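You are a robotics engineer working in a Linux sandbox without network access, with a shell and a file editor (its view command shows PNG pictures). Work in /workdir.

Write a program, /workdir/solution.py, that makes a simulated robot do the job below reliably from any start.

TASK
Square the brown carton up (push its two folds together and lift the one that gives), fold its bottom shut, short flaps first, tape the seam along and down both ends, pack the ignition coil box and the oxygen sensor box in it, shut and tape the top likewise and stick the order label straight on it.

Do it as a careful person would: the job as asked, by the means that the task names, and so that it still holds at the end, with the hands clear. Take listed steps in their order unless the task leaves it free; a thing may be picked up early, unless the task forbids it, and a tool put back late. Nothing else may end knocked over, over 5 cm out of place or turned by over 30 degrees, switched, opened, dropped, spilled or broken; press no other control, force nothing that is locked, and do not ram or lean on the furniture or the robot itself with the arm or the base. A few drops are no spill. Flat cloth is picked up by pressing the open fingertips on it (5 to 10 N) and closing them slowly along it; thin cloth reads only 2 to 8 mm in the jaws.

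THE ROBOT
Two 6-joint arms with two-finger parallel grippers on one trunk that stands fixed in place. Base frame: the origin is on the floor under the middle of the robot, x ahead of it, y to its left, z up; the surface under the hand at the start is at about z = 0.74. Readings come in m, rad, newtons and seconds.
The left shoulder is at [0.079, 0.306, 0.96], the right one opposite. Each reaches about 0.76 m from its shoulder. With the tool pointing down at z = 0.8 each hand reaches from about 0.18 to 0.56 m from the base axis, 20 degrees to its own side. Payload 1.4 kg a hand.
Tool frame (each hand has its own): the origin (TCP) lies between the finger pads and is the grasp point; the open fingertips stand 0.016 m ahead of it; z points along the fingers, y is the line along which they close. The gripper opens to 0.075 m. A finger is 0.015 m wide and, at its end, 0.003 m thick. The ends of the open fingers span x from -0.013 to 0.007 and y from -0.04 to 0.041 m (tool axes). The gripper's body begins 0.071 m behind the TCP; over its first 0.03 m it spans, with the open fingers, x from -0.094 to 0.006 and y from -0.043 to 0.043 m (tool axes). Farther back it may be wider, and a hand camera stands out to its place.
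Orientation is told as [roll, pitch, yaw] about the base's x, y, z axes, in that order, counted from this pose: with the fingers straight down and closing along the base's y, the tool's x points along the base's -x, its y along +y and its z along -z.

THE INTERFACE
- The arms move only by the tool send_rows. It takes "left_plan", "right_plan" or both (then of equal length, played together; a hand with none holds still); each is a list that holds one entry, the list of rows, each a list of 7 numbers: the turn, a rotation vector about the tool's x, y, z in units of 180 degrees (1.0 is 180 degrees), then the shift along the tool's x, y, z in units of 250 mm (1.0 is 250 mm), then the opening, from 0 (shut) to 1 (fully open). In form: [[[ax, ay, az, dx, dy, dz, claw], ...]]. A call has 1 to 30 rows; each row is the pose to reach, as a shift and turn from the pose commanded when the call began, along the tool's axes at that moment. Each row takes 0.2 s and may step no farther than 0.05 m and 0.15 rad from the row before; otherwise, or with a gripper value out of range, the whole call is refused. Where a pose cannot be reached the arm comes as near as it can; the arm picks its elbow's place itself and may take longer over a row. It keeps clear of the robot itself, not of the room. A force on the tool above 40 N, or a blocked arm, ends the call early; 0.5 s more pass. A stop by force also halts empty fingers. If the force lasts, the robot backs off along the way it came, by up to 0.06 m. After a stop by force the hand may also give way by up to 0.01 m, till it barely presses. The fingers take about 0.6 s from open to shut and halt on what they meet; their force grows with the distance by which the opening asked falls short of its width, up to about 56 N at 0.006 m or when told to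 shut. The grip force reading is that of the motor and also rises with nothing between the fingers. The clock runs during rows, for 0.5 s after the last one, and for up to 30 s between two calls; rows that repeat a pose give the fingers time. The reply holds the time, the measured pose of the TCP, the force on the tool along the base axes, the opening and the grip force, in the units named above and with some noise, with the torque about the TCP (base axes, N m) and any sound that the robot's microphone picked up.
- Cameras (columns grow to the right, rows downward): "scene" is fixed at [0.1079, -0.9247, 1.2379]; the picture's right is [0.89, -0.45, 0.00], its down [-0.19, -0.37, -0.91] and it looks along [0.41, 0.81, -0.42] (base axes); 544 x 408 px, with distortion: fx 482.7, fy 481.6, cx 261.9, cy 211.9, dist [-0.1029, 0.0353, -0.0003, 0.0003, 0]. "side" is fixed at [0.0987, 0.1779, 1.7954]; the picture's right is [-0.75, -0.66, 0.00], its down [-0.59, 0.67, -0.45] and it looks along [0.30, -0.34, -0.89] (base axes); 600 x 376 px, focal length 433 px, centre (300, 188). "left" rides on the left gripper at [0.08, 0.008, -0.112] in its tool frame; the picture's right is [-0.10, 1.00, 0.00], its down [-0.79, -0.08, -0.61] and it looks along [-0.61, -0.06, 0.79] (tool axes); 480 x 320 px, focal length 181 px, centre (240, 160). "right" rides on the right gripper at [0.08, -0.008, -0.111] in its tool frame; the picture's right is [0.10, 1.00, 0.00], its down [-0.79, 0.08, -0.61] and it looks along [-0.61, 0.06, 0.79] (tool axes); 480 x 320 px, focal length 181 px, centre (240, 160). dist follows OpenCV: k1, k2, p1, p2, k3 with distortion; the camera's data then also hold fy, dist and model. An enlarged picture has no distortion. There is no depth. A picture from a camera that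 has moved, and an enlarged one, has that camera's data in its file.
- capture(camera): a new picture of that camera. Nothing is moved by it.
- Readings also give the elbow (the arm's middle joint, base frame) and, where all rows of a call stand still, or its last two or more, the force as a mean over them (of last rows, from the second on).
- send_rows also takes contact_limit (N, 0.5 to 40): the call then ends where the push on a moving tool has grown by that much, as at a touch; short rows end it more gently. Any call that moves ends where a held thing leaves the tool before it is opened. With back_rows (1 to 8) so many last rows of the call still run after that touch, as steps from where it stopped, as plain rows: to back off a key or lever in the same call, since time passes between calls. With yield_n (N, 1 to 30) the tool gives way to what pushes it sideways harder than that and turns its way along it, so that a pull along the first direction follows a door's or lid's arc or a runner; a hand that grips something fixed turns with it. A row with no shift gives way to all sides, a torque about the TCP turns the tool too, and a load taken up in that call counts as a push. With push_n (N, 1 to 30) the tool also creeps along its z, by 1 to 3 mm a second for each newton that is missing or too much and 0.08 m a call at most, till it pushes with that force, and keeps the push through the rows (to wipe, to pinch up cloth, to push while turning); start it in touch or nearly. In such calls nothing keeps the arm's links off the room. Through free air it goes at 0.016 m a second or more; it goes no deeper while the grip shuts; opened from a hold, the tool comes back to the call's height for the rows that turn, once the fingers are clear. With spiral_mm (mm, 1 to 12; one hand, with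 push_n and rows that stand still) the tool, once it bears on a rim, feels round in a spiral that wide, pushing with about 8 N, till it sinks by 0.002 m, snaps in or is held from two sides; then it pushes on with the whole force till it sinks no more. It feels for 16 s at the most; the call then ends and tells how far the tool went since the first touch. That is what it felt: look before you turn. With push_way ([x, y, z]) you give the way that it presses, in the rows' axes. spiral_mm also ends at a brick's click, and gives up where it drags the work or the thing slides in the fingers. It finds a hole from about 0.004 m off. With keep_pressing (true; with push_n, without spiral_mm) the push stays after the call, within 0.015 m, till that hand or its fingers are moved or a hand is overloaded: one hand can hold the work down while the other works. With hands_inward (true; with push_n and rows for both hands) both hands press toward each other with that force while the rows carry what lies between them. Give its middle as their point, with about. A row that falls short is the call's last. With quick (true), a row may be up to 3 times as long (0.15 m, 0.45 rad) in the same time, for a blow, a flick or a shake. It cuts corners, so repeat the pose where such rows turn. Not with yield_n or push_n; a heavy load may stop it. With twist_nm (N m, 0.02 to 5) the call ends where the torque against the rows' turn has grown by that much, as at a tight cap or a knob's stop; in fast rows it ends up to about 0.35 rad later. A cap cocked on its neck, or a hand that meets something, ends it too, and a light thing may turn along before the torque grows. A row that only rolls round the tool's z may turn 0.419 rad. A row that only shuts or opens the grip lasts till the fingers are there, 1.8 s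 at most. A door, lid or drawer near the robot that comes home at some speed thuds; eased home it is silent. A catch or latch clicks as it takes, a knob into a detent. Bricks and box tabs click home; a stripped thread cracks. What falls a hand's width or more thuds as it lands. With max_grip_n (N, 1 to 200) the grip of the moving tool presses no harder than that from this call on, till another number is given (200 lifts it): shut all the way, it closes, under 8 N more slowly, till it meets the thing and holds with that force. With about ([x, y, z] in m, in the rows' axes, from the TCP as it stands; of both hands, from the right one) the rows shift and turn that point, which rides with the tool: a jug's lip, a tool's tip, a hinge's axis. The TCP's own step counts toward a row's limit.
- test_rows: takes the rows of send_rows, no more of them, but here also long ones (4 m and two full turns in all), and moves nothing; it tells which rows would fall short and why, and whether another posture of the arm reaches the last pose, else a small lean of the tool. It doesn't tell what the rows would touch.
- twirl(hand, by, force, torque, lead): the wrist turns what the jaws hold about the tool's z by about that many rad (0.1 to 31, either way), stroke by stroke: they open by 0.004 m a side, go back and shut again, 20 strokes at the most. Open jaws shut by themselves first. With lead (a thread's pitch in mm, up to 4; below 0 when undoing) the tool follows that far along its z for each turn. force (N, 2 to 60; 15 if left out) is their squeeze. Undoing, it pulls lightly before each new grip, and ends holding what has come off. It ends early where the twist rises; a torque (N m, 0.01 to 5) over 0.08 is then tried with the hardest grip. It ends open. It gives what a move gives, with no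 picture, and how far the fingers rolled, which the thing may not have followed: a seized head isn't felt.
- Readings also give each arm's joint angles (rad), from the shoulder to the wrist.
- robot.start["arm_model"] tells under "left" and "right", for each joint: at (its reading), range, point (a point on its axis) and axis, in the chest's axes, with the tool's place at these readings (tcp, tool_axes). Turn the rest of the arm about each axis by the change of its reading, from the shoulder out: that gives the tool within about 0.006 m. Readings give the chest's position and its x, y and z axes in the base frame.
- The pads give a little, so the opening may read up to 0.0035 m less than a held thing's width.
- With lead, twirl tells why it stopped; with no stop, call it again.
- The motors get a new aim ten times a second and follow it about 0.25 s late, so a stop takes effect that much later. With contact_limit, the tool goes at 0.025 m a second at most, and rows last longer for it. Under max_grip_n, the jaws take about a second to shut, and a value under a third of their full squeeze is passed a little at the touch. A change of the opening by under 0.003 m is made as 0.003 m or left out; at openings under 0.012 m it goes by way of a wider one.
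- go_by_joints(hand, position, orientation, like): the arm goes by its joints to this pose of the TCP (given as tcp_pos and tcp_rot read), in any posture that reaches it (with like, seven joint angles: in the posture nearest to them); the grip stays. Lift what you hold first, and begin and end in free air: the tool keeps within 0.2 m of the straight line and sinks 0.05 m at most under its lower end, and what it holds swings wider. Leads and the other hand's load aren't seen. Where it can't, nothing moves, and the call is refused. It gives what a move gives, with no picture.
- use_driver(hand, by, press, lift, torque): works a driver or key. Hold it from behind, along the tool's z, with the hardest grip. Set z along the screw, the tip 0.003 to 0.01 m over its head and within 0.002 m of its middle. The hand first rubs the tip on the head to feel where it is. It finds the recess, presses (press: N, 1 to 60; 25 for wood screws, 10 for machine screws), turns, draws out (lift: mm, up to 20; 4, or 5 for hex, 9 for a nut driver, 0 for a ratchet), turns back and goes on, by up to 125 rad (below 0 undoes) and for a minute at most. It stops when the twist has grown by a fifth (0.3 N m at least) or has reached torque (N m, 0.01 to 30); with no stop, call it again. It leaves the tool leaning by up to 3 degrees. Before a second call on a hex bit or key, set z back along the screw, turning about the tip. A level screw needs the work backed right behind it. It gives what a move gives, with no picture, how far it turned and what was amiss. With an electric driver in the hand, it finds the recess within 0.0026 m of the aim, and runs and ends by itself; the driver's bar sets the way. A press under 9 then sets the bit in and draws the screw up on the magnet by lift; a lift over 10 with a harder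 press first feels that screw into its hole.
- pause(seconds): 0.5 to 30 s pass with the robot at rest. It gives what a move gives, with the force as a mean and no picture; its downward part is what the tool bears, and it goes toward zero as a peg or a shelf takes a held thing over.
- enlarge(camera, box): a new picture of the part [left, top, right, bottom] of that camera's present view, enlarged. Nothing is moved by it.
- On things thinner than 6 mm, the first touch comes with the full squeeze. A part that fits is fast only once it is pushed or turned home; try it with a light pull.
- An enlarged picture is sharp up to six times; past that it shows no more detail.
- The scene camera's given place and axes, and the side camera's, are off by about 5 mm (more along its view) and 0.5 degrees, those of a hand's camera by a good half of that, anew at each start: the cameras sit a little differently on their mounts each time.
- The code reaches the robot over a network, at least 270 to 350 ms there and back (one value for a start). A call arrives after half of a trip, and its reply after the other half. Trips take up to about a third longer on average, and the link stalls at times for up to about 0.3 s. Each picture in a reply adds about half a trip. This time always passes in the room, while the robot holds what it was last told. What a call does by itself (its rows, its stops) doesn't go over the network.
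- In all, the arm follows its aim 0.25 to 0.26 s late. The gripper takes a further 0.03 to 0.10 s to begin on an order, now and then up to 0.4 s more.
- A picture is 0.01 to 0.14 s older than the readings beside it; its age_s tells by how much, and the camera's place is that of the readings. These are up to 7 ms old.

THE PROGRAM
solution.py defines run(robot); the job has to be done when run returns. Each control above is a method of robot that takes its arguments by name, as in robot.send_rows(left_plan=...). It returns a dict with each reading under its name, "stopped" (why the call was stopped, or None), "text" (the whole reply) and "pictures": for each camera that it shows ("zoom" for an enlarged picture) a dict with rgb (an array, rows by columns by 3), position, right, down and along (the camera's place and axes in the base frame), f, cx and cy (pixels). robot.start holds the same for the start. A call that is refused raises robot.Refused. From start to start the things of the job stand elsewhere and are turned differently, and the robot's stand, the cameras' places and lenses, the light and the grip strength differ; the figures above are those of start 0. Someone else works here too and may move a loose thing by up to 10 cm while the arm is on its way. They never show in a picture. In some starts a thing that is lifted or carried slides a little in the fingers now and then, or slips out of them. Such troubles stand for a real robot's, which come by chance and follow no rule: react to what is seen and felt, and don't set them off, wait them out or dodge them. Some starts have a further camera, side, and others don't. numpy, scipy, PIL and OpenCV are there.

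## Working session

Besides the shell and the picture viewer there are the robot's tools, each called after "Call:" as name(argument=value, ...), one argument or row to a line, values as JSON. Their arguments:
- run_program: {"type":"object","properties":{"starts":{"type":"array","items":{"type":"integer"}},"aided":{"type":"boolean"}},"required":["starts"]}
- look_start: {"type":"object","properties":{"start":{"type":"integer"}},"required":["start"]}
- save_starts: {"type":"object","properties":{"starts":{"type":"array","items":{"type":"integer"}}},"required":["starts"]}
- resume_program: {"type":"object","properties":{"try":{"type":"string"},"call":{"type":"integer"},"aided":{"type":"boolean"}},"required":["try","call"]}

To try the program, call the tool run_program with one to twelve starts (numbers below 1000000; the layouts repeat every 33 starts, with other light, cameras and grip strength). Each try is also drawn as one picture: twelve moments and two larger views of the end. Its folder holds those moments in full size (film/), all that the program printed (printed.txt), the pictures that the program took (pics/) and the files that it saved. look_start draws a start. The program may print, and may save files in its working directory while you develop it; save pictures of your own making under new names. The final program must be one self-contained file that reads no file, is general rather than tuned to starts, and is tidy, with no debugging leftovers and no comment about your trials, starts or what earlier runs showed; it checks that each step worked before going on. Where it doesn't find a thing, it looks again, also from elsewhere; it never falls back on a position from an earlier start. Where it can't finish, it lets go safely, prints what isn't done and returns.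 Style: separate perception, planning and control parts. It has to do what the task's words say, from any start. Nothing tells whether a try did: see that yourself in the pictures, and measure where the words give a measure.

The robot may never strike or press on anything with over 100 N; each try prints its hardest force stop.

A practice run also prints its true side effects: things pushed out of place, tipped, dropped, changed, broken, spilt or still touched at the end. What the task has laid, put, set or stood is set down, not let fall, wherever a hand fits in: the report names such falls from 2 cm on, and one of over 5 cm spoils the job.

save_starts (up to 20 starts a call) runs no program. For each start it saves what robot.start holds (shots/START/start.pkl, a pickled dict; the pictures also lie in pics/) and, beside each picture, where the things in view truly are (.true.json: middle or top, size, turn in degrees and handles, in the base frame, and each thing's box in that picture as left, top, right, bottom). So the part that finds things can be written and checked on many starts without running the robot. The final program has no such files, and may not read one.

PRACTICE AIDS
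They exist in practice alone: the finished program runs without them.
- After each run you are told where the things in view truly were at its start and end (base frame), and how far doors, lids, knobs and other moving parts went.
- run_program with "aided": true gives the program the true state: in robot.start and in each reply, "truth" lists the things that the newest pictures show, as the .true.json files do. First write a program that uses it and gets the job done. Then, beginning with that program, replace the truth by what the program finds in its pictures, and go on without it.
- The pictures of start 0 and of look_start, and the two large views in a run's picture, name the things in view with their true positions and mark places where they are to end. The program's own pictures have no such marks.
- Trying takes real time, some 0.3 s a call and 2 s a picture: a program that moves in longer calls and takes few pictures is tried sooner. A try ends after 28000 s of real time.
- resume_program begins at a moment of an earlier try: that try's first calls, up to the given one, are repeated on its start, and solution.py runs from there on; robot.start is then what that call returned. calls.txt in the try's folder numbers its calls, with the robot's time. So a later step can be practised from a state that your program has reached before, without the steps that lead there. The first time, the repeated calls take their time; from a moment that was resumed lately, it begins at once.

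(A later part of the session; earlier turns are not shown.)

```bash
cd /workdir && cat src/c_vision.py
```

```text
def ramp_up(v, low, high):
    return np.clip((v - low) / (high - low), 0, 1)


def sample(image, U):
    U = np.clip(U, -9, 9999).astype(np.float32)
    if not U.size:
        return np.zeros(U.shape[:-1], np.float32)
    flat = U.reshape(len(U), -1, 2)
    return cv2.remap(image, flat[..., 0], flat[..., 1], cv2.INTER_LINEAR, borderMode=cv2.BORDER_CONSTANT).reshape(U.shape[:-1])


def grid(x, y, step, z):
    return np.stack(np.meshgrid(np.arange(x[0], x[1] + 1e-6, step), np.arange(y[0], y[1] + 1e-6, step), z), -1)[:, :, 0]


class Picture:
    """A picture with its camera's pose, its colours and the depth of what hides the view."""

    def __init__(self, data, camera):
        self.camera, self.rgb, self.arm, self.grey = camera, data['rgb'], None, None
        u, _, v = np.linalg.svd(np.column_stack([data['right'], data['down'], data['along']]))
        self.told = self.T = pose(u @ v, data['position'])
        self.focal = vec(data['f'], data.get('fy', data['f']))
        self.centre = vec(data['cx'], data['cy']) - 0.5
        self.dist = data.get('dist', [0] * 5)
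        self.size = self.rgb.shape[1::-1]
        r, g, b = cv2.split(np.log(cv2.GaussianBlur(self.rgb.astype(np.float32), (0, 0), 0.6) + 12))
        self.light, self.warm, self.green = (r + g + b) / 3, r - b, g - (r + b) / 2
        self.free = np.full(self.light.shape, 9, np.float32)
        self.maps = {}

    def bend(self, x, y):
        k1, k2, p1, p2, k3 = self.dist
        r = np.minimum(x * x + y * y, 1.5)
        g = 1 + k1 * r + k2 * r * r + k3 * r ** 3
        return np.stack([x * g + 2 * p1 * x * y + p2 * (r + 2 * x * x), y * g + p1 * (r + 2 * y * y) + 2 * p2 * x * y], -1)

    def project(self, P, T=None):
        T = self.T if T is None else T
        C = (np.asarray(P) - T[:3, 3]) @ T[:3, :3]
        depth = np.maximum(C[..., 2], 0.005)
        return self.bend(C[..., 0] / depth, C[..., 1] / depth) * self.focal + self.centre

    def rays(self, U):
        want = p = (U - self.centre) / self.focal
        for _ in range(3):
            p = p + want - self.bend(p[..., 0], p[..., 1])
        D = np.concatenate([p, np.ones_like(p[..., :1])], -1) @ self.T[:3, :3].T
        return D / np.linalg.norm(D, axis=-1, keepdims=True)

    def range_to(self, P):
        return np.linalg.norm(P - self.T[:3, 3], axis=-1)

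    def shows(self, P):
        return sample(self.free, self.project(P)) > self.range_to(P)

    def hide(self, balls, blocks):
        """Notes how far the view reaches before it meets one of these."""
        w, h = self.size[0] // 4, self.size[1] // 4
        U = (np.stack(np.meshgrid(np.arange(w), np.arange(h)), -1) + 0.5) * self.size / (w, h) - 0.5
        rays, offset = self.rays(U.reshape(-1, 2)), balls[:, :3] - self.T[:3, 3]
        along = rays @ offset.T
        inside = balls[:, 3] ** 2 - (offset ** 2).sum(1) + along ** 2
        depth = np.where((inside > 0) & (along > 0), along - np.sqrt(np.abs(inside)), 9).min(-1)
        depth = np.min([depth] + [block.depth(self.T[:3, 3], rays) for block in blocks], 0).reshape(h, w).astype(np.float32)
        self.free = cv2.erode(cv2.resize(depth, self.size, interpolation=cv2.INTER_NEAREST), np.ones((5, 5)),
                              borderType=cv2.BORDER_CONSTANT, borderValue=0)

    def table_colour(self):
        """Brightness and hue of the commonest colour where the table lies, if enough of it shows."""
        P = grid((0.33, 0.7), (-0.6, 0.35), 0.01, TABLE).reshape(-1, 3)
        U = self.project(P[self.shows(P)])
        if len(U) < 50:
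            return []
        C = np.column_stack([sample(c, U) for c in (self.light, self.warm, self.green)])
        C = C[((C > (np.percentile(C[:, 0], 80) - 0.6, -0.16, -0.05)) & (C < (5.48, 0.29, 0.07))).all(1)]
        return [np.median(C[C[:, 1] < np.percentile(C[:, 1], 15) + 0.1], 0)] if len(C) >= 200 else []

    def colour(self, name):
        """How much each pixel looks like that colour, from 0 to 1."""
        if name not in self.maps:
            light, warm, green = self.light - self.grey[0], self.warm - self.grey[1], self.green - self.grey[2]
            self.maps[name] = {
                'brown': lambda: ramp_up(warm, 0.09, 0.24) * ramp_up(green / np.maximum(warm, 0.2), -0.2, -0.1),
                'red': lambda: ramp_up(warm / 2 - green, 0.12, 0.32) * ramp_up(green / np.maximum(warm, 0.2), -0.1, -0.25),
                'blue': lambda: ramp_up(-warm, 0.12, 0.32) * ramp_up(green + warm / 2, 0.05, -0.03),
                'green': lambda: ramp_up(green - np.abs(warm) / 5, 0.04, 0.15),
                'white': lambda: ramp_up(light, 0.05, 0.25) * ramp_up(np.abs(warm + self.grey[1] / 2), 0.27, 0.17) * ramp_up(np.abs(green), 0.12, 0.06),
            }[name]().astype(np.float32)
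        return self.maps[name]


def first_hit(picture, U, parts, poses):
    """For each pixel: the distance to the nearest part, its index and its normal."""
    rays, eye = picture.rays(U), picture.T[:3, 3]
    hits = [part.hit((eye - T[:3, 3]) @ T[:3, :3], rays @ T[:3, :3]) for part, T in zip(parts, poses)]
    depth = np.array([d for d, _ in hits])
    index, each = depth.argmin(0), np.arange(len(U))
    return depth[index, each], index, np.array([n @ T[:3, :3].T for (_, n), T in zip(hits, poses)])[index, each]


class Edges:
    """Points on the edges of the parts that a picture should show."""

    def __init__(self, picture, parts, poses, unseen_too=False):
        self.picture, rows = picture, []
        for k, (part, T) in enumerate(zip(parts, poses)):
            eye = (picture.T[:3, 3] - T[:3, 3]) @ T[:3, :3]
            facing = part.normals @ eye > part.offsets
            for a, b, f, g in part.edges:
                if facing[f] != facing[g] or (facing[f] and part.normals[f] @ part.normals[g] < 0.5):
                    A, B = part.corners[a], part.corners[b]
                    sweep = np.cross(unit(A - eye), unit(B - eye))
                    count = int(min(np.linalg.norm(sweep) * picture.focal[0] / 6, np.linalg.norm(B - A) / 0.007) + 0.5)
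                    out = T[:3, :3] @ unit(sweep) * np.sign(sweep @ (A - part.corners.mean(0)) + 1e-12)
                    rows += [(k, *(A + (B - A) * (i + 0.5) / count), *out) for i in range(count)]
        rows = np.array(rows).reshape(-1, 7)
        self.part, self.local, self.out = rows[:, 0].astype(int), rows[:, 1:4], rows[:, 4:]
        P = self.points(poses)
        self.U, self.depth = picture.project(P), picture.range_to(P)
        self.normal = picture.project(P + self.out * 1e-4) - self.U
        self.normal /= np.linalg.norm(self.normal, axis=1, keepdims=True) + 1e-12
        (d0, _, _), (d1, k1, n1), (d2, k2, n2) = (first_hit(picture, self.U + s * self.normal, parts, poses) for s in (-0.01, -1.3, 1.3))
        colours = np.array([part.colour for part in parts])
        self.colour = colours[self.part]
        self.outline = np.isinf(d2) | (colours[k2] != self.colour)
        d3, k3, _ = first_hit(picture, self.U + 4 * self.normal, parts, poses)
        step = self.outline | ((n1 * n2).sum(1) < 0.95) | (np.minimum(d2, 9) - self.depth > 0.02)
        self.outline &= (np.isinf(d3) | (colours[k3] != self.colour)) & (self.colour != 'grey')
        keep = (d0 > self.depth - 0.002) & step & (unseen_too | picture.shows(P))
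        for name in ('part', 'local', 'out', 'U', 'depth', 'normal', 'colour', 'outline'):
            setattr(self, name, getattr(self, name)[keep])

    def points(self, poses):
        T = np.array(poses)[self.part]
        return np.einsum('nij,nj->ni', T[:, :3, :3], self.local) + T[:, :3, 3]

    def offsets(self, poses, camera):
        return ((self.picture.project(self.points(poses), camera) - self.U) * self.normal).sum(1)

    def evidence(self, reach):
        """How much the picture looks like each edge, pixel by pixel across it."""
        picture, k = self.picture, np.arange(-reach, reach + 1)[None, :, None]
        if not len(self.U):
            return np.zeros((0, 2 * reach + 1), np.float32)
        line = self.U[:, None] + k * self.normal[:, None]
        beside = self.normal[:, None, ::-1] * (1.5, -1.5)

        def profile(image, kernel):
            return cv2.filter2D(sum(sample(image, line + s * beside) for s in (-1, 0, 1)) / 3, -1, np.float32([kernel]))
        slope = np.abs(profile(picture.light, (1, 0, -1)))
        peak = slope / (slope + 0.05) * (slope / (cv2.dilate(slope, np.ones((1, 3))) + 1e-6)) ** 3 * ramp_up(slope, 0.01, 0.03)
        score = 0.6 * peak
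        for name in set(self.colour[self.outline]):
            step = np.clip(profile(picture.colour(name), (0.2, 0.3, 0.5, 0, -0.5, -0.3, -0.2)), 0, 1)
            rows = self.outline & (self.colour == name)
            score[rows] = (step ** 2 * (0.6 + 0.6 * peak) + 0.2 * peak)[rows]
        return score * (sample(picture.free, line) > self.depth[:, None])


def settle(J, evidence, prior, mean, starts, widths):
    """From each start, the change that draws the edges onto the evidence; gives the best and its information."""
    reach = evidence.shape[1] // 2
    k, rows = np.arange(-reach, reach + 1, dtype=np.float32), np.arange(len(J))
    trust = min(0.6, 120 / max(len(J), 1))
    for width in widths:
        kernel = np.exp(-0.5 * (k[np.abs(k) <= 3 * width + 1] / width) ** 2)[None]
        mass, moment = (cv2.filter2D(e, -1, kernel, borderType=cv2.BORDER_CONSTANT) for e in (evidence, evidence * k))
        for _ in range(4):
            at = np.clip(starts @ J.T + reach, 0, 2 * reach - 1e-3)
            i, part = at.astype(int), at % 1
            m, s = (t[rows, i] * (1 - part) + t[rows, i + 1] * part for t in (mass, moment))
            weight = trust * m / (m + 0.3 + 0.1 * width) / max(width / 2, 0.8) ** 2
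            information = (J.T * weight[:, None]) @ J + prior
            starts = np.linalg.solve(information, ((weight * s / (m + 1e-9)) @ J + prior @ mean)[..., None])[..., 0]
    score = trust * np.log1p(m / 0.4).sum(1) - 0.5 * (((starts - mean) @ prior) * (starts - mean)).sum(1)
    return starts[score.argmax()], information[score.argmax()]


def fit(things, spreads, pictures, doubt):
    """Moves the things' states and the cameras until the edges match.

    doubt is the covariance of the poses of a held thing and the cameras. Gives their twists, the covariance of states and
    twists, and for each thing or telltale part and each picture how many points of the outline were found and how many sought.
    """
    parts = [part for thing in things for part in thing.parts]
    owners, owner = np.unique([2 * i + (part is thing.telltale) for i, thing in enumerate(things) for part in thing.parts], return_inverse=True)
    cuts = np.cumsum([len(thing.state) for thing in things])
    first, cameras = np.concatenate([thing.state for thing in things]), [p.T for p in pictures]
    covariance = block_diag(np.diag(np.maximum(np.concatenate(spreads), 1e-5) ** 2), doubt)
    prior, root, n = np.linalg.inv(covariance), np.linalg.cholesky(covariance), cuts[-1]

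    def posed(x):
        return [T for thing, state in zip(things, np.split(first + x[:n], cuts)) for T in thing.poses(state)]

    def aimed(x):
        return [nudged(T, twist) for T, twist in zip(cameras, x[n:].reshape(-1, 6))]
    x, rng = np.zeros(len(prior)), np.random.default_rng(0)
    for scatter, count, widths in ((1, 40, (12, 7, 4, 2.5)), (0.4, 16, (6, 3, 1.5)), (0, 1, (2, 1.2)), (0, 1, (1,))):
        poses = posed(x)
        for picture, T in zip(pictures, aimed(x)):
            picture.T = T
        edges = [Edges(picture, parts, poses) for picture in pictures]
        J = []
        for i, step in enumerate(np.eye(len(x)) * 1e-4):
            moved = posed(x + step) if i < n else poses
            J.append(np.concatenate([e.offsets(moved, T) for e, T in zip(edges, aimed(x + step))]) / 1e-4)
        J = np.array(J).T
        if len(J) < 10:
            return np.zeros(len(doubt)), covariance, np.zeros((2, len(owners), len(pictures)))
        reach = int(min(110, 8 + 3 * widths[0] + 2.5 * scatter * np.median(np.linalg.norm(J @ root, axis=1))))
        evidence = np.vstack([e.evidence(reach) for e in edges])
        starts = rng.normal(size=(count, len(x))) @ root.T * scatter * np.linspace(0, 1.5, count)[:, None]
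        change, information = settle(J, evidence, prior, -x, starts, widths)
        x = x + change
    for thing, state in zip(things, np.split(first + x[:n], cuts)):
        thing.state = state
    for picture, T in zip(pictures, aimed(x)):
        picture.T = T
    found = evidence[:, reach - 2:reach + 3].max(1) > 0.25
    counts = np.zeros((2, len(owners), len(pictures)))
    for i, (e, hits) in enumerate(zip(edges, np.split(found, np.cumsum([len(e.U) for e in edges])))):
        counts[..., i] = [np.bincount(owner[e.part], weights, len(owners)) for weights in (e.outline & hits, e.outline)]
    return x[-len(doubt):], np.linalg.inv(information), counts


def swing(thing, index, pictures):
    """Turns a flap to the angle at which its edges stand out most, if that is clearly another one."""
    def agreement(angle):
        state = np.where(np.arange(len(thing.state)) == index, angle, thing.state)
        hits = np.vstack([Edges(picture, thing.parts, thing.poses(state)).evidence(12).reshape(-1, 5, 5).max(2) for picture in pictures])
        return (np.minimum(hits, 0.4) @ (-0.25, -0.15, 1, -0.15, -0.25) - 0.06).sum() - 4 * min(abs(angle - thing.state[index]) / 0.3, 1), state
    thing.state = max(map(agreement, np.radians(np.arange(-8, 96, 4))), key=lambda result: result[0])[1]


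def likely_places(thing, pictures, count=3):
    """Places over the table where a patch of the first part's colour and size shows."""
    corners = thing.corners()
    patch = np.vstack([c for c, part in zip(corners, thing.parts) if isinstance(thing, Carton) or part is thing.parts[0]])
    P = grid((0.12, 0.95), (-0.85, 0.5), 0.01, patch[:, 2].mean())
    seen = [p.shows(P) for p in pictures]
    share = sum(sample(p.colour(thing.parts[0].colour), p.project(P)) * s for p, s in zip(pictures, seen)) / (sum(seen) + 0.5)
    size = np.linalg.norm(patch[:, :2].std(0)) / 0.025
    blob = cv2.GaussianBlur(share ** 2, (0, 0), size) - cv2.GaussianBlur(share ** 2, (0, 0), 2 * size)
    peaks = np.where(blob >= cv2.dilate(blob, np.ones((11, 11))), blob, -1).ravel()
    return P.reshape(-1, 3)[np.argsort(-peaks)[:count], :2], apply(inv(thing.frame), patch.mean(0))


def search(thing, pictures):
    """Puts the thing where its outline fits the pictures best, anywhere on the table."""
    places, middle = likely_places(thing, pictures)
    margin = 0.03 * np.linalg.norm(np.ptp(np.vstack(thing.corners()), axis=0)) + 0.003
    shifts = grid(both(5 * margin), both(5 * margin), margin, 0).reshape(-1, 1, 3)
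    best = -np.inf, thing.state
    for place in places:
        for yaw in np.radians(thing.yaws):
            state = np.r_[place - (rot(Z, yaw) @ middle)[:2], yaw, thing.state[3:]]
            poses, score = thing.poses(state), np.zeros(len(shifts))
            for picture in (p for p in pictures if p.shows(vec(*place, TABLE + middle[2]) + 2 * shifts).any()):
                edges = Edges(picture, thing.parts, poses, unseen_too=True)
                chosen = np.flatnonzero(edges.outline)[::edges.outline.sum() // 50 + 1]
                for name in set(edges.colour[chosen]):
                    rows = chosen[edges.colour[chosen] == name]
                    P, out = edges.points(poses)[rows] + shifts, edges.out[rows] * margin
                    inside, outside = (sample(picture.colour(name), picture.project(P + s * out)) for s in (-1, 1))
                    score += ((inside - outside * 0.8 - 0.1) * picture.shows(P)).sum(1) / len(chosen)
            if score.max() > best[0]:
                state[:2] += shifts[score.argmax(), 0, :2]
                best = score.max(), state
    thing.state = best[1]


def table_edge(pictures, things):
    """The table's near edge as a frame whose x points onto the table: the nearest clear line before the things."""
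    along = np.arange(-0.6, 0.35, 0.01)
    depths, slopes = np.arange(0.12, 0.42, 0.002), np.arange(-0.3, 0.3, 0.005)
    P = grid((-0.1, 0.64), (along[0], along[-1]), 0.002, TABLE)
    votes, seen = 0, 0.3
    for picture in pictures:
        U, shown = picture.project(P), cv2.erode(picture.shows(P).astype(np.float32), np.ones((3, 15)))
        slope = sum(np.abs(cv2.filter2D(cv2.blur(sample(c, U), (1, 5)), -1, np.float32([(-1, -1, 0, 1, 1)]))) * w
                    for c, w in ((picture.light, 1), (picture.warm, 2)))
        slope = np.maximum(slope - cv2.blur(slope, (21, 1)), 0)
        votes, seen = votes + cv2.dilate(slope / (slope + 0.06), np.ones((1, 3))) * shown, seen + shown
    votes = (votes / seen)[::5].astype(np.float32)
    lines = depths[:, None, None] + slopes[:, None] * along
    support = votes[np.arange(len(along)), np.round((lines + 0.1) / 0.002).astype(int)].mean(-1)
    for thing in things:
        support *= depths[:, None] + slopes * thing.state[1] < thing.state[0] - 0.02
    i, j = np.unravel_index((support * (1 + 3 * depths[:, None])).argmax(), support.shape)
    return flat_pose(depths[i], 0, -math.atan(slopes[j]))


def tape_contrast(carton, pictures):
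    """How much warmer in hue than the board beside it the track is: down one end, along the seam and down the other end."""
    def contrast(picture, along, height, normal):
        P = apply(top, [(x * side, along, height) for x in (0.008, 0.013, 0.038, 0.045) for side in (1, -1)])
        if picture.shows(P).all() and unit(picture.T[:3, 3] - P[0]) @ top[:3, :3] @ normal > 0.25:
            return sample(picture.warm, picture.project(P)) @ np.repeat((0.25, -0.25), 4)
        return np.nan
    top, end, depths = carton.top, LENGTH / 2 + BOARD, (-0.041, -0.024, -0.008)
    track = [(-end, z, -Y) for z in depths] + [(y, BOARD / 2, Z) for y in np.linspace(*both(0.097), 12)] + [(end, z, Y) for z in depths[::-1]]
    return np.fmax.reduce([[contrast(picture, *spot) for spot in track] for picture in pictures])


def area_inside(item, carton, pictures):
    """The share of the item's top that shows in the open carton."""
    P = apply(carton.frame, grid(both(WIDTH / 2), both(LENGTH / 2), 0.005, item.size[2] + 2 * BOARD).reshape(-1, 3))
    shown = [sample(p.colour(item.parts[0].colour), p.project(P))
             * (first_hit(p, p.project(P), carton.parts, carton.poses(carton.state))[0] > p.range_to(P)) for p in pictures]
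    return (np.max(shown, 0) > 0.4).sum() * 0.005 ** 2 / (item.size[0] * item.size[1])


class Calibration:
    """A Kalman filter for how far the arms and the cameras truly lie from their readings."""
    OFFSET, DRIFT, FLEX, BASE, MOUNT = slice(0, 6), slice(6, 12), slice(12, 14), slice(14, 17), slice(17, 23)
    ARM_DOUBT = [rad(1.8)] * 6 + [rad(0.15)] * 6 + [0.0003, 0.0015] + [0.005] * 3 + [0.002] * 3 + [rad(0.3)] * 3
    CAMERA_DOUBT = [0.006] * 3 + [rad(0.5)] * 3
    NOISE = [0.0007] * 3 + [rad(0.12)] * 3
    GIVE = vec(0.0012, 0.007)

    def __init__(self):
        self.where = {'left': np.arange(23), 'right': 23 + np.arange(23), 'scene': 46 + np.arange(6), 'side': 52 + np.arange(6)}
        self.first = np.square(self.ARM_DOUBT * 2 + self.CAMERA_DOUBT * 2)
        self.x, self.P = 0 * self.first, np.diag(self.first)

    def of(self, name):
        return self.x[self.where[name]]

    def joint_errors(self, side, torque):
        x = self.of(side)
        return x[self.OFFSET] + x[self.DRIFT] + np.repeat(self.GIVE + x[self.FLEX], 3) * torque

    def base_error(self, side):
        return self.of(side)[self.BASE]

    def forget(self, side, travel):
        """The part of an arm's error that belongs to its posture fades as the joints travel."""
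        keep = np.ones(len(self.x))
        keep[self.where[side][self.DRIFT]] = math.exp(-travel / 2)
        self.x, self.P = self.x * keep, self.P * np.outer(keep, keep) + np.diag(self.first * (1 - keep ** 2))

    def slopes(self, side, kin, q, torque, point=None):
        """How the shift of a point on the tool, and the tool's turn, depend on the errors."""
        J, H = kin.jacobian(q + self.joint_errors(side, torque), point), np.zeros((6, len(self.x)))
        H[:, self.where[side][:self.MOUNT.start]] = np.hstack([J, J, (J * torque).reshape(6, 2, 3).sum(2), np.eye(6, 3)])
        return H

    def aim(self, picture):
        """Gives the picture its camera's likeliest pose, and tells how that depends on the errors."""
        x, T, H = self.of(picture.camera), picture.told, np.zeros((6, len(self.x)))
        if picture.arm:
            kin, q, torque = picture.arm
            T = shifted(kin.fk(q + self.joint_errors(picture.camera, torque)) @ inv(kin.fk(q)) @ T, x[self.BASE])
            H = self.slopes(picture.camera, *picture.arm, T[:3, 3])
        axes = H[:, self.where[picture.camera][-6:]] = np.kron(np.eye(2), T[:3, :3] if picture.arm else np.eye(3))
        picture.T = nudged(T, axes @ x[-6:])
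        return H

    def doubt(self, H):
        return H @ self.P @ H.T + np.diag(np.square(self.NOISE * (len(H) // 6)))

    def learn(self, H, doubt, twists, covariance):
        gain = self.P @ H.T @ np.linalg.inv(doubt)
        self.x, self.P = self.x + gain @ twists, self.P + gain @ (covariance - doubt) @ gain.T


class Eyes:
    """Takes pictures, finds the things in them and keeps the calibration up to date."""

    def __init__(self, robot, hands, calibration):
        self.robot, self.hands, self.calibration = robot, {hand.side: hand for hand in hands}, calibration
        self.first = {name: Picture(data, name) for name, data in robot.start['pictures'].items()}
        self.mounts = {side: inv(hand.kin.fk(hand.q)) @ self.first[side].told for side, hand in self.hands.items()}
        self.fixed = [name for name in self.first if name not in self.hands]
        self.greys = {name: [] for name in self.first}

    def place(self, picture, blocks):
        """Sets the camera's pose, and marks what the robot and the blocks hide."""
        hand = self.hands.get(picture.camera)
        picture.arm = hand and (hand.kin, hand.kin.ik(picture.told @ inv(self.mounts[hand.side]))[0], hand.torque)
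        self.calibration.aim(picture)
        balls = []
        for other in self.hands.values():
            P, r = arm_balls(other.kin, other.kin.ik(other.pose)[0][None], hand_balls(other.width))
            balls.append(np.c_[P[0], r][:-3] if other is hand else np.c_[P[0], r + 0.01])
        picture.hide(np.vstack(balls), [*TRUNK, *blocks])
        return picture

    def preview(self, camera, blocks):
        """A stand-in for the picture that the camera would take now."""
        picture, hand = self.first[camera], self.hands.get(camera)
        if hand:
            picture.told = hand.kin.fk(hand.q) @ self.mounts[camera]
        return self.place(picture, blocks)

    def picture(self, camera, blocks=()):
        picture = self.place(Picture(self.robot.capture(camera=camera)['pictures'][camera], camera), blocks)
        self.greys[camera] += picture.table_colour()
        greys = self.greys[camera] or [(np.median(picture.light), 0.05, 0.01)]
        picture.grey = np.median(greys, 0)
        picture.grey[0] += np.clip(greys[-1][0] - picture.grey[0], -0.15, 0.1)
        return picture

    def pictures(self, thing, blocks, most=3):
        """New pictures from the cameras that have the best view of the thing."""
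        def worth(camera):
            return Edges(self.preview(camera, blocks), thing.parts, thing.poses(thing.state)).outline.sum()
        worths = {camera: worth(camera) for camera in self.first}
        cameras = [*self.hands, *sorted(self.fixed, key=worths.get, reverse=True)]
        return [self.picture(camera, blocks) for camera in [c for c in cameras if worths[c] >= 0.3 * max(worths.values())][:most]]

    def aim(self, pictures):
        return np.vstack([self.calibration.aim(picture) for picture in pictures])

    def doubt(self, thing, pictures):
        """How the poses of the cameras, and of the thing if it is held, depend on the errors; and their covariance."""
        H, slip = self.aim(pictures), 0
        if isinstance(thing, Held):
            hand, slip = thing.hand, np.pad(thing.slip, (0, len(H)))
            H = np.vstack([self.calibration.slopes(hand.side, hand.kin, hand.q, hand.torque), H])
        return H, self.calibration.doubt(H) + slip

    def match(self, things, spreads, pictures):
        """Fits the things to the pictures, without those that disagree; gives the share of the outline found, or 0."""
        states, pictures = [thing.state for thing in things], list(pictures)
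        while pictures:
            H, doubt = self.doubt(things[-1], pictures)
            twists, covariance, (found, sought) = fit(things, spreads, pictures, doubt)
            by_picture = (found.sum(0) + 4) / (sought.sum(0) + 6)
            if by_picture.min() > 0.5 and all(found.sum(1) > 0.5 * sought.sum(1) + 3):
                self.calibration.learn(H, doubt, twists, covariance[-len(H):, -len(H):])
                return found.sum() / sought.sum()
            for thing, state in zip(things, states):
                thing.state = state
            if by_picture.max() < 0.75:
                break
            del pictures[by_picture.argmin()]
        return 0

    def follow(self, thing, spread, pictures):
        """Fits a thing that is about where it is thought to be; flaps in doubt are tried at all angles."""
        state, loose = thing.state, [i for i in range(4, len(spread)) if spread[i] >= Carton.LOOSE and isinstance(thing, Carton)]
        if loose:
            fit([thing], [spread], pictures, self.doubt(thing, pictures)[1])
            for index in loose:
                swing(thing, index, pictures)
        found = self.match([thing], [spread], pictures)
        thing.state = thing.state if found else state
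        return found

    def find(self, thing, pictures):
        """Searches the whole table for the thing, in each shape that it may have."""
        best = 0, thing.state
        for thing.state in thing.shapes():
            self.aim(pictures)
            search(thing, pictures)
            found = self.follow(thing, thing.spread(0.015, 0.15, *thing.play), pictures)
            best = (found, thing.state) if found > best[0] else best
            if found > 0.8:
                break
        found, thing.state = best
        return found

    def locate(self, thing, spread, pictures):
        return self.follow(thing, spread, pictures) or self.find(thing, pictures)

    def settle_stance(self, carton, pictures):
        """Decides whether the carton has come into its new stance or is still in the former one."""
        results = []
        for carton.stance, carton.taped, carton.state in ((carton.stance, carton.taped, carton.state), carton.former):
            results.append((self.find(carton, pictures), carton.stance, carton.taped, carton.state))
        found, carton.stance, carton.taped, carton.state = max(results)
        carton.former = None if found else carton.former
        return found
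```

```bash
cd /workdir && cat src/d_plan.py && cat src/d_strokes.py
```

```text
FINGER_BALLS = 14


def hand_balls(width):
    """Balls (x, y, z, radius) in the tool frame that cover the gripper and its camera."""
    finger = [(0.002, 0.001, 0.011, 0.006), (-0.006, 0.003, -0.004, 0.011), (-0.01, 0.007, -0.025, 0.016),
              (-0.03, 0.006, -0.025, 0.012), (-0.01, 0.012, -0.052, 0.02), (-0.048, 0.01, -0.048, 0.015),
              (-0.083, 0.01, -0.06, 0.015)]
    balls = [(x, s * (y + width / 2), z, r) for x, y, z, r in finger for s in (1, -1)]
    balls += [(x, y, -0.076, 0.016) for x in (-0.008, -0.044, -0.08) for y in (-0.03, 0, 0.03)]
    balls += [(-0.044, 0, -0.11, 0.033), (-0.044, 0, -0.166, 0.04), (0.01, 0, -0.123, 0.012), (0.045, 0, -0.123, 0.012),
              (0.085, 0, -0.123, 0.024)]
    return np.array(balls)


def arm_balls(kin, Q, balls):
    """Centres (postures x balls x 3) and radii of the balls that cover an arm and what it carries."""
    (shoulder, elbow, wrist, centre), R, tcp = kin.chain(Q)
    across = np.cross(Z, (shoulder - kin.base) / kin.offset)
    motor = np.cross(across, (wrist - centre) / kin.link)
    links = [elbow + (wrist - elbow) * s for s in (0, 0.25, 0.5, 0.75, 1)] + [(shoulder + elbow) / 2, centre + motor * 0.035, centre + motor * 0.072]
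    centres = np.concatenate([np.stack(links, 1), np.einsum('nij,mj->nmi', R, balls[:, :3]) + tcp[:, None]], 1)
    return centres, np.r_[0.055, 0.04, 0.04, 0.04, 0.045, 0.045, 0.035, 0.036, balls[:, 3]]


def clearance(kin, Q, balls, blocks, other=None, floor=TABLE):
    """For each posture, the least gap to the table, the trunk, the upper arm, the blocks and the other arm's balls."""
    P, r = arm_balls(kin, np.atleast_2d(Q), balls)
    gaps = [P[..., 2] - floor] + [b.distance(P) for b in TRUNK + list(blocks)]
    for s in (0.25, 0.5, 0.75, 1):
        upper = P[:, :1] * (1 - s) + kin.base * s
        gaps.append(np.linalg.norm(P - upper, axis=2) - 0.045 + (np.arange(len(r)) < 6))
    if other is not None:
        gaps.append((cdist(P.reshape(-1, 3), other[0][0]) - other[1]).min(1).reshape(P.shape[:2]))
    return (np.min(gaps, 0) - r).min(1)


def arms_gap(*sweeps):
    """The least gap between two arms, each given as a hand and the aims that it passes."""
    (P, r), (Q, s) = (arm_balls(hand.kin, [hand.kin.ik(aim.T)[0] for aim in aims], hand.balls()) for hand, aims in sweeps)
    return min((cdist(p, q) - r[:, None] - s).min() for p in P for q in Q)


def route(kin, q0, q1, room, margin=0.035):
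    """A short, smooth way between two postures that keeps the margin where it can; room(Q) gives the gaps."""
    s = (0.5 + 0.5 * np.sin(np.linspace(-1.2, 1.2, 31)) / math.sin(1.2))[:, None]
    line = q0 + (q1 - q0) * s
    ends = room(line[[0, -1]])
    want = np.minimum(margin, np.minimum(ends[0] + 0.15 * s, ends[1] + 0.15 * (1 - s)))[:, 0]
    if np.all(room(line) >= want - 0.003):
        return line
    low, high = np.minimum(kin.range[:, 0] + 0.06, line.min(0)), np.maximum(kin.range[:, 1] - 0.06, line.max(0))
    low[2] = min(0.75, line[:, 2].min())
    bumps = np.sin(math.pi * s * (1, 2, 3)) / (1, 2, 3)
    rng, best = np.random.default_rng(0), np.zeros((3, 6))
    for spread in (0.4, 0.3, 0.2, 0.15, 0.1, 0.07, 0.05):
        bends = best + rng.normal(size=(70, 3, 6)) * spread * rng.uniform(0, 1.5, (70, 1, 1))
        bends[0] = best
        Q = np.clip(line + bumps @ bends, low, high)
        short = np.maximum(0, want - room(Q.reshape(-1, 6)).reshape(len(Q), -1))
        cost = np.linalg.norm(np.diff(Q, axis=1), axis=2).sum(1) + 20 * short.sum(1) + 150 * short.max(1)
        best, way = bends[cost.argmin()], Q[cost.argmin()]
    return way


def paced(kin, way):
    """Postures along a way, a row apart, that slow down at both ends."""
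    poses = [kin.fk(q) for q in way]
    rows = np.cumsum([0] + [max(np.divide(gap(A, B), (0.042, 0.125))) + 1e-6 for A, B in zip(poses, poses[1:])])
    steps = np.r_[0.5, np.ones(math.ceil(rows[-1] - 1)), 0.5]
    return np.column_stack([np.interp(np.cumsum(steps) / steps.sum() * rows[-1], rows, c) for c in way.T])


TIP, OPEN, NONE = vec(0.002, 0, 0.016), 0.075, np.zeros(3)


class Setback(Exception):
    """A step did not go as planned."""


class Aim:
    """A true pose of the tool, what it exerts there, its opening, and the share of its load that it bears."""

    def __init__(self, T, force=NONE, at=TIP, torque=NONE, width=None, bears=1.0):
        self.T, self.width, self.bears = T, width, bears
        self.wrench = np.r_[force, np.cross(T[:3, :3] @ at, force) + torque]

    def but(self, **changes):
        aim = Aim(self.T)
        vars(aim).update(vars(self), **changes)
        return aim

    def towards(self, goal, s):
        goal = goal.but(width=self.width) if goal.width is None else goal
        mixed = {name: getattr(self, name) * (1 - s) + getattr(goal, name) * s for name in ('wrench', 'width', 'bears')}
        return self.but(T=blend(self.T, goal.T, s), **mixed)


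def touch(F, axes, point, force=NONE, at=TIP, torque=NONE, **more):
    """The aim that puts a point of the tool at a place; the axes, the place and the forces are in the frame F."""
    return Aim(F @ pose(axes, point - axes @ at), F[:3, :3] @ force, at, F[:3, :3] @ torque, **more)


def reachable(hand, strokes, want=0.06, blocks=None, touching=FINGER_BALLS):
    """The first of these strokes that the hand can make with room to spare, else the one that comes nearest.

    With blocks given, all of the arm but the balls that may be touching has to stay clear of them.
    """
    tried = []
    for stroke in strokes:
        room = hand.margin(stroke) / want
        if blocks is not None and room > 0:
            gaps = clearance(hand.kin, [hand.kin.ik(aim.T)[0] for aim in stroke], hand_balls(0)[touching:], blocks)
            room = min(room, math.exp(gaps.min() / 0.015 - 1))
        tried.append((room, -len(tried), stroke))
        if room > 1:
            break
    return max(tried)[2]


def eased(hand, aim, at=TIP):
    """The aim, leaned away from the shoulder as far as is needed to reach it."""
    side, tried = np.cross(aim.T[:3, 3] - hand.kin.base, Z), []
    for angle in range(0, 60, 2):
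        R = rot(side, rad(angle)) @ aim.T[:3, :3]
        leaned = aim.but(T=pose(R, apply(aim.T, at) - R @ at))
        tried.append((hand.posture(leaned)[2][:4].min(), -angle, leaned))
        if tried[-1][0] > 0.065:
            break
    return max(tried)[2]


def above(hand, T, height, **more):
    return eased(hand, Aim(shifted(T, Z * height), **more))


VIEWS = (((0.2, 0.22), (0.5, 0.1), (0.2, -0.42), (0.5, -0.42)), ((0.25, 0.05), (0.55, -0.1), (0.25, -0.5), (0.6, -0.3)),
         ((0.38, 0.3), (0.6, 0.1), (0.3, -0.25), (0.55, -0.2)), ((0.3, 0.1), (0.45, 0.25), (0.36, -0.55), (0.55, -0.55)))


def viewpoint(hand, eye, target):
    """The aim with which the hand's camera looks at the target past the fingertips, from as near the eye as it can."""
    def view(place):
        axes = tool_axes(target - place, hand.kin.base - target - Z) @ rot(Y, rad(15))
        return [touch(np.eye(4), axes, place, at=vec(0.08, 0, -0.112), width=OPEN)]
    shifts = sorted(itertools.product((0, -0.04, 0.04, -0.08, 0.08), repeat=3), key=np.linalg.norm)
    return reachable(hand, (view(eye + shift) for shift in shifts), 0.1)[0]


def lookouts(hand, target):
    """An aim from which the hand's camera sees the target, and the same swung ever farther to the hand's own side."""
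    eye, way = (vec(0.3, 0.22, 1.16), Z) if hand.side == 'left' else (vec(0.25, -0.48, 1.16), -Z)
    aim, shoulder = viewpoint(hand, eye, target), hand.kin.base
    return [aim.but(T=pose(R, shoulder - R @ shoulder) @ aim.T) for R in (rot(way, turn) for turn in np.arange(0, 1.1, 0.15))]


def grasp_at(point, lean, turned=False):
    """The tool's pose in a thing's frame: jaws across it, and fingers that lean toward the camera's side."""
    return pose(rot(Z, math.pi * turned) @ rot(Y, -rad(lean)) @ tool_axes(-Z, X), point)


def can_grasp(hand, T, blocks, room=0.006):
    q, margin = hand.kin.ik(T)
    standing = [block for block in blocks if block.T[2, 3] > TABLE + 0.01]
    return (margin > 0.05 and clearance(hand.kin, q, hand_balls(OPEN), standing, floor=TABLE + 0.006 - room)[0] > room
            and hand.margin([Aim(T, 3 * Z), Aim(shifted(T, 0.015 * Z), 3 * Z)]) > 0.03)


def lies_on_table(thing, T, edge):
    return apply(inv(edge) @ T, thing.parts[0].corners)[:, 0].min() > 0.025


def free_places(thing, places, blocks, edge):
    """Those of the places (x, y, yaw) where the thing lies well on the table and clear of the blocks."""
    for place in places:
        T = flat_pose(*place)
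        P = apply(T, thing.balls[:, :3])
        if lies_on_table(thing, T, edge) and all((block.distance(P) - thing.balls[:, 3]).min() > 0.02 for block in blocks):
            yield T


LEANS = -10, 10, -25, -40, -52


def plan_carry(thing, hands, places, blocks):
    """A hand, a grasp and one of the places, such that the hand can take the thing there; else None."""
    places = list(itertools.islice(places, 400))
    for lean, hand, turned in itertools.product(LEANS, hands, (True, False)):
        grasp = grasp_at(thing.handle, lean, turned)
        if can_grasp(hand, thing.frame @ grasp, blocks):
            for place in places:
                if can_grasp(hand, place @ grasp, blocks, 0.015):
                    return hand, grasp, place


def plan_drag(thing, hands, blocks, edge):
    """A hand, a grasp and a shift that draw the thing nearer by one end, or else away from the trunk; else None."""
    def drags():
        for lean, hand, end in itertools.product(LEANS, hands, thing.ends):
            shift = thing.frame[:3, 0] * math.copysign(0.07, end[0])
            if unit(hand.kin.base - apply(thing.frame, end)) @ shift > 0.035:
                yield hand, grasp_at(vec(end[0] * 0.85, *thing.handle[1:]), lean, end[0] < 0), shift
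        for tilt, lean, hand, turned in itertools.product((-18, 18, -28, 28), LEANS[:2], hands, (True, False)):
            if thing.state[0] < 0.3:
                yield hand, nudged(grasp_at(thing.handle, lean, turned), np.r_[NONE, X * rad(tilt)]), X * 0.04
    for hand, grasp, shift in drags():
        if lies_on_table(thing, shifted(thing.frame, shift), edge) and all(can_grasp(hand, shifted(thing.frame @ grasp, d), blocks) for d in (0, shift)):
            return hand, grasp, shift


def tan(degrees):
    return math.tan(rad(degrees))


def dragging(hand, start, goal, spot, press=7, pull=3):
    """A fingertip presses on a spot of a thing and leads it from the start to the goal."""
    def at(F, height, force=NONE):
        point = apply(F, spot) + Z * height
        out = unit((point - hand.kin.base) * (1, 1, 0))
        return eased(hand, touch(np.eye(4), tool_axes(out * 0.15 - Z, -out), point, force, width=0))
    frames = [blend(start, goal, s) for s in np.linspace(0, 1, 7)]
    ways = [unit(apply(B, spot) - apply(A, spot) + 0.002 * Z) * (1, 1, 0) for A, B in zip(frames, frames[1:])]
    return ([at(start, 0.04), at(start, 0.004), at(start, 0, -press * Z)]
            + [at(F, 0, pull * way - press * Z) for F, way in zip(frames[1:], ways)] + [at(goal, 0), at(goal, 0.05)])


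def turning_over(hand, T):
    """The gun is lifted by its tail till it hangs, set on its nose, and lowered onto its other side."""
    def at(out, height, lift, axes=DOWN):
        return eased(hand, touch(F, axes, vec(out, 0, height), Z * lift, NONE), NONE)
    F, length = flat_pose(*hand.kin.base[:2], rad(-29)), 0.285
    taken = rot(Z, -hand.kin.ik(T)[0][0] * hand.kin.mirror) @ T[:3, :3]
    hanging = [at(0.36, 0.33, Gun.weight, taken), at(0.36, 0.33, Gun.weight), at(0.53, 0.33, Gun.weight)]
    return [above(hand, T, 0.1), *hanging, *[at(0.58 - length * math.sin(a), Gun.TAIL[2] * math.sin(a) + length * math.cos(a), 2)
                                             for a in np.radians((10, 25, 45, 65, 90))]]


def hooking(hand, thing, end, camera):
    """The shut fingers go behind one end of the thing and draw it toward the shoulder."""
    far, axes = -np.sign(apply(inv(thing.frame), hand.kin.base)[1]), tool_axes(-Z, X * camera)
    return [eased(hand, touch(thing.frame, axes, end + (0, far * (thing.width / 2 + y), z), at=NONE, width=0), NONE)
            for y, z in ((0.012, 0.09), (0.012, 0.03), (0.012, 0), (-0.06, 0), (-0.045, 0.07))]


class Squaring:
    """The left fingertip stops the left fold, while the right fold is pushed against it and lifted in the right jaws' notch."""
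    END, LEFT_TIP, RIGHT_TIP = (LENGTH + WIDTH) / 2, TIP - 0.003 * Y, TIP + 0.007 * Y

    def __init__(self, frame):
        self.left_frame = self.right_frame = frame

    @staticmethod
    def axes(lean, forward):
        return rot(Y, -rad(forward)) @ rot(X, rad(lean)) @ DOWN

    def left(self, push, lean=30, out=0.0, up=0.0):
        return touch(self.left_frame, self.axes(-lean, 5), vec(0, self.END + out, 0.003 + up),
                     vec(0, -push, 0 if up else -5), self.LEFT_TIP, width=0)

    def right(self, angle, push, lift, lean=45, out=0.0, up=0.0):
        turn = rot(X, -rad(angle))
        return touch(self.right_frame, self.axes(lean, 3 + angle / 10), vec(0, WIDTH - self.END, 0.004 + up) - turn @ Y * (WIDTH + out),
                     turn @ (0, push, lift), self.RIGHT_TIP, width=0.008)

    def feel(self, left, right, angle):
        """Takes the places of the folds from fingertips that touch them and the table."""
        self.left_frame = shifted(self.left_frame, left.point(self.LEFT_TIP) - apply(self.left(0).T, self.LEFT_TIP))
        self.right_frame = shifted(self.right_frame, right.point(self.RIGHT_TIP) - apply(self.right(angle, 0, 0).T, self.RIGHT_TIP))

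    def opening(self, angle):
        start = [row for row in ((2, 22, -2), (8, 22, 0.8), (14, 16, 1), (22, 11, 1.2), (33, 9, 1.4), (45, 8, 1.6)) if row[0] >= angle]
        arc = [row for row in ((60, 4, 7, 45), (75, 2.5, 8, 45), (90, 1, 10, 45), (103, 0.5, 12, 40)) if row[0] >= angle]
        return ([self.left(push * math.cos(rad(a)), 30 - a / 6) for a, push, _ in start] + [self.left(push, 24) for _, push, _, _ in arc],
                [self.right(*row) for row in start] + [self.right(a, push, 1.7, lean) for a, _, push, lean in arc])

    def overbending(self):
        """Past square, so that the tube springs back to square."""
        return ([self.right(*row) for row in ((115, 11, 1.8, 33), (127, 8, 2, 26), (140, 4.5, 2, 20), (152, 2, 2, 15))]
                + [self.right(a, 0, 0, 15, out) for a, out in ((135, 0.005), (120, 0.01), (105, 0.02), (95, 0.04))])


def sliding(hand, start, goal):
    """A fingertip at the foot of a side wall; the right one is the higher, so that the tube stays open."""
    left, lean, height = (1, 32, 0.007) if hand.side == 'left' else (-1, 48, 0.018)

    def at(F, out=0.0, up=0.0, push=0.0):
        return eased(hand, touch(F, Squaring.axes(-left * lean, 5), vec(-0.01, WIDTH / 2 + left * (0.111 + out), height + up), -Y * left * push, width=0))
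    return [at(start, 0.03, 0.12), at(start, 0.015), at(start), at(start, push=4), at(goal, push=4), at(goal), at(goal, 0.012), at(goal, 0.03, 0.17)]


def by_upper_flap(F, crease, pitch, back=0.05, **more):
    """The jaws hold the flap that points at the robot, with its crease at that place of the frame F."""
    return touch(F, tool_axes(rot(Y, rad(pitch)) @ X, -Y), vec(*crease), at=Z * back, **more)


def onto_upper_flap(F, crease):
    return ([by_upper_flap(F, crease + (-0.02, 0, 0.09), 45, 0.09, width=OPEN)]
            + [by_upper_flap(F, crease + (x, 0, z), 25) for x, z in ((-0.055, 0.012), (-0.045, -0.013), (0, -0.018))]
            + [by_upper_flap(F, crease, 15, width=0.019)])


def vaulting(start, crease, end, length):
    """The tube is lifted till it hangs by its flap, and tipped onto its other end."""
    rise = math.hypot(WIDTH, length) + 0.02 - crease[2]
    lift = [by_upper_flap(start, crease + (x, y, rise * share), pitch)
            for x, y, share, pitch in ((0, 0.008, 0.38, 38), (0.01, 0.016, 0.77, 60), (0.02, 0.016, 1, 78))]
    return lift + [by_upper_flap(end, rot(Y, -rad(tilt)) @ (WIDTH, y, length) + (-WIDTH / 2, 0, up), 78)
                   for tilt, y, up in ((18, 0, 0.025), (16, 0.003, 0), (8, 0.008, 0), (0, 0.012, 0))]


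def ramping(hand, crease, depth, swivel):
    """The slanted back of the shut fingers folds a short flap in, and their tip bends it on into the tube."""
    def at(point, lean, force=NONE, up_finger=0.0):
        contact = vec(-0.003 - up_finger, 0, 0.016 - up_finger)
        axes = tool_axes(-Z - X * tan(lean), rot(Z, rad(swivel)) @ -X)
        return eased(hand, touch(crease, axes, vec(*point), vec(*force), contact, width=0), contact)
    folding = [at((0.003, 0, height), 30, up_finger=0.014) for height in (0.125, 0.087)]
    folding += [at(rot(Y, rad(a)) @ (-0.002, 0, FLAP), lean, (down * tan(45 - lean), 0, -down), 0.014)
                for a, lean, down in ((0, 30, 7), (20, 30, 8), (40, 30, 8), (55, 33, 7), (70, 36, 6), (85, 38, 6))]
    folding += [at((x, 0, z), lean, (-out, 0, -down)) for x, z, lean, down, out in
                ((0.057, 0.002, 20, 6, 0), (0.057, 0, 0, 6, 0), (0.054, -0.015, 0, 5, 0), (0.052, -depth, 0, 4, 1))]
    return folding + [at((0.054, 0, -0.02), 0, -2 * Z), at((0.057, 0, 0), 0), at((0.057, 0, 0.035), 0), at((0.057, 0, 0.1), 15)]


def by_flap_end(crease, angle, pitch, torque=0.0, out=0.0, **more):
    """The jaws hold a long flap from its left end, so lightly set in that they miss the flap opposite."""
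    up, end = rot(Y, rad(angle)) @ Z, Y * np.sign(crease[:3, 1] @ (-0.5, 1, 0))
    point, force = up * 0.068 + end * (LENGTH / 2 - 0.029 + 0.0004 * pitch + out), -Z * (torque / 0.15 + 1.5 * bool(torque))
    return touch(crease, tool_axes(-end - up * tan(pitch), -up), point - up * tan(pitch) * 0.02, force,
                 torque=Y * torque + np.cross(end * 0.05 - point, force), **more)


def onto_flap(crease, angle, pitch):
    return [by_flap_end(crease, angle, pitch, out=0.065, width=OPEN if angle < 25 else 0.03), by_flap_end(crease, angle, pitch)]


def rolling_over(crease, angle, pitch):
    """A long flap is rolled nearly flat, and back to where it will rest."""
    rolls = ((15, 0.2), (32, 0.4), (45, 0.5), (60, 0.55), (70, 0.55), (77, 0.55), (45, 0))
    return [*onto_flap(crease, angle, pitch), *[by_flap_end(crease, max(a, angle), pitch, torque) for a, torque in rolls],
            by_flap_end(crease, 45, pitch, out=0.055)]


def leading(crease, angle, pitch, shift):
    return [*onto_flap(crease, angle, pitch), *[by_flap_end(blend(crease, shift @ crease, s), angle, pitch) for s in (1 / 3, 2 / 3, 1)],
            by_flap_end(shifted(shift @ crease, 0.004 * Z), angle, pitch, out=0.055)]


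def bridging(top, height, press=0.0):
    """One fingertip on each short flap."""
    return touch(top, tool_axes(X * tan(28) - Z, -X), vec(0.015, 0, height), -Z * press, width=OPEN)


def straddling(top, height, press=0.0, width=OPEN, across=0.0, along=0.06):
    """One fingertip on each long flap."""
    return touch(top, tool_axes(-Z - Y * tan(33), Y), vec(across, along, height), -Z * press, width=width)


def steadying(top, height, press=0.0, push=0.0):
    """The shut fingers hold the carton down beside the gun's track."""
    return touch(top, tool_axes((-tan(38), -tan(40), -1), Y), vec(0.056, 0, height), vec(0, push, -press), width=0)


def shutting(top, ajar):
    rows = ((0.045, 0), (0.038, 3, 0.065), (0.03, 7, 0.05), (0.022, 11, 0.04), (0.012, 15, 0.033)) if ajar else ((0.02, 0, 0.03), (0.002, 2, 0.03))
    return [straddling(top, *row) for row in ((0.06, 0), *rows, (0.004, 19, 0.03))]


def stepping_aside(top):
    return [straddling(top, 0.008, 0, 0.03), straddling(top, 0.04, 0, 0.03), straddling(top, 0.04, 0, 0, 0.09, 0.04),
            steadying(top, 0.03), steadying(top, 0.002, 3), steadying(top, 0.002, 18)]


class Taping:
    """The gun's roller runs up one end wall, along the seam and down the other; it passes the corners in the air."""
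    END, TOP, DEPTH, GIVE = 0.1215, 0.014, -0.048, 0.0004

    def __init__(self, top, grasp):
        self.top, self.grasp, self.roller = top, grasp, apply(inv(grasp), Gun.ROLLER)

    def at(self, along, height, lean, push=0.0, press=0.0):
        axes = rot(X, -rad(lean)) @ tool_axes(-X, -Z) @ self.grasp[:3, :3]
        return touch(self.top, axes, vec(0, along + self.GIVE * push, height), vec(0, push, -press), self.roller)

    def miss(self, hand):
        """How far the roller lies from its aim, in the carton's axes."""
        return (hand.point(self.roller) - apply(hand.aim.T, self.roller)) @ self.top[:3, :3]

    def feel(self, hand, axis):
        """Takes the place of a face from the roller that presses on it."""
        if abs(self.miss(hand) @ axis) > 0.018:
            raise Setback('the roller has not met the carton')
        self.top = self.top @ pose(np.eye(3), self.miss(hand) * axis)

    def onto_first_end(self):
        return [self.at(-0.16, -0.02, -3), self.at(-0.14, self.DEPTH, -3), self.at(-self.END, self.DEPTH, -3), self.at(-self.END, self.DEPTH, -3, 6)]

    def onto_top(self):
        return [self.at(-self.END, self.DEPTH, -3, 6), self.at(-self.END, -0.012, -3, 6), self.at(-0.126, -0.012, -3), self.at(-0.14, 0, -2),
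                self.at(-0.135, 0.03, 0), self.at(-0.097, 0.032, 3), self.at(-0.097, self.TOP, 3), self.at(-0.097, self.TOP, 3, 0, 7)]

    def to_middle(self):
        return [self.at(-0.097, self.TOP, 3, 0.5, 7), self.at(-0.01, self.TOP, 5, 0.5, 7)]

    def to_corner(self):
        return [self.at(0.045, self.TOP, 25, 1, 7), self.at(0.086, self.TOP, 45, 1.2, 6.5)]

    def round_corner(self):
        return [self.at(0.099, self.TOP, 48, 1.2, 6), self.at(0.106, 0.024, 50), self.at(0.142, 0.024, 54), self.at(0.142, -0.018, 56)]

    def onto_second_end(self):
        return [self.at(self.END, -0.018, 56), self.at(self.END, -0.018, 56, -6)]

    def cutting(self):
        return [self.at(self.END, -0.018, 56, -6)] + [self.at(self.END, self.DEPTH, lean, -6, 1) for lean in (56, 46, 38, 30)]

    def leaving(self):
        return [self.at(0.15, self.DEPTH, 35), self.at(0.15, 0.06, 30), self.at(0.05, 0.09, 15)]


def turning(hand, top, out=0.0, up=0.0, push=0.0):
    """A fingertip near a corner of the end wall on the hand's own side."""
    left, axes = (1, tool_axes(-Z - Y * 0.55, -X)) if hand.side == 'left' else (-1, tool_axes(-Z + Y * 0.1, Y))
    return eased(hand, touch(top, axes, vec(0.055 * left, (0.112 + out) * left, up - 0.02), -Y * push * left, width=0))


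def pinching(hand, F, x, z, out=0.0, push=0.0):
    """A fingertip that points at an end wall, as a pivot for the carton."""
    left, way = (1, (0.15, -0.8, -0.56)) if hand.side == 'left' else (-1, (0.3, 0.8, -0.52))
    return eased(hand, touch(F, tool_axes(way, -X), vec(x, (0.109 + out) * left, z), vec(0, -left, 0.06) * push, width=0))


def packing(hand, item, frame, first, camera):
    """The first item is set against the far wall, the second beside it; camera is the sign of the camera's end."""
    tilt, entry, across = (22, 0.014, 0.062 - item.width / 2) if first else (6, -0.008, item.width / 2 - 0.041)
    axes = rot(Y, -rad(tilt)) @ rot(Z, camera * math.pi / 2) @ grasp_at(NONE, Item.LEAN)[:3, :3]
    floor = 2 * BOARD + item.handle[2] * math.cos(rad(tilt)) + item.width / 2 * math.sin(rad(tilt))
    return [eased(hand, touch(frame, axes, vec(x, 0.015 * camera, floor + height), at=NONE), NONE)
            for x, height in ((entry, 0.2), (entry, 0.16), (entry, 0.12), (across, 0.06), (across, 0.002))]


def label_grasps():
    """The jaws, one above the other, at the near end of a label that lies along x."""
    for pitch, swivel, camera in itertools.product((5, 10, 15, 20, 25), (0, 15, -15, 30, -30, 45, -45, 60, -60), (1, -1)):
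        way = rot(Z, rad(swivel)) @ X
        yield touch(np.eye(4), tool_axes(way - Z * tan(pitch), np.cross(Z, way) * camera), -0.04 * X).T


def by_label_end(F, grasp, back, up, width=None):
    return Aim(F @ shifted(grasp, Z * up - unit(grasp[:3, 2] * (1, 1, 0)) * back), width=width)


def lifting_label(F, grasp):
    return [by_label_end(F, grasp, *row) for row in ((0.04, 0.05, 0.036), (0.025, 0.004), (0, 0), (0.005, 0.02), (0.01, 0.1), (0.01, 0.18))]


def laying_label(F, grasp):
    return [by_label_end(F, grasp, *row) for row in ((0, 0.14), (0, 0.07), (0, 0.02), (0, 0.024, 0.015), (0.03, 0.03), (0.05, 0.08))]


def dabbing(hand, F, along, height, press=0.0):
    """Two fingertips side by side on a label that lies along the x of F."""
    return eased(hand, touch(F, tool_axes(-Z - X * 0.1, -X), vec(along, 0, height), -Z * press, width=0.032))
```

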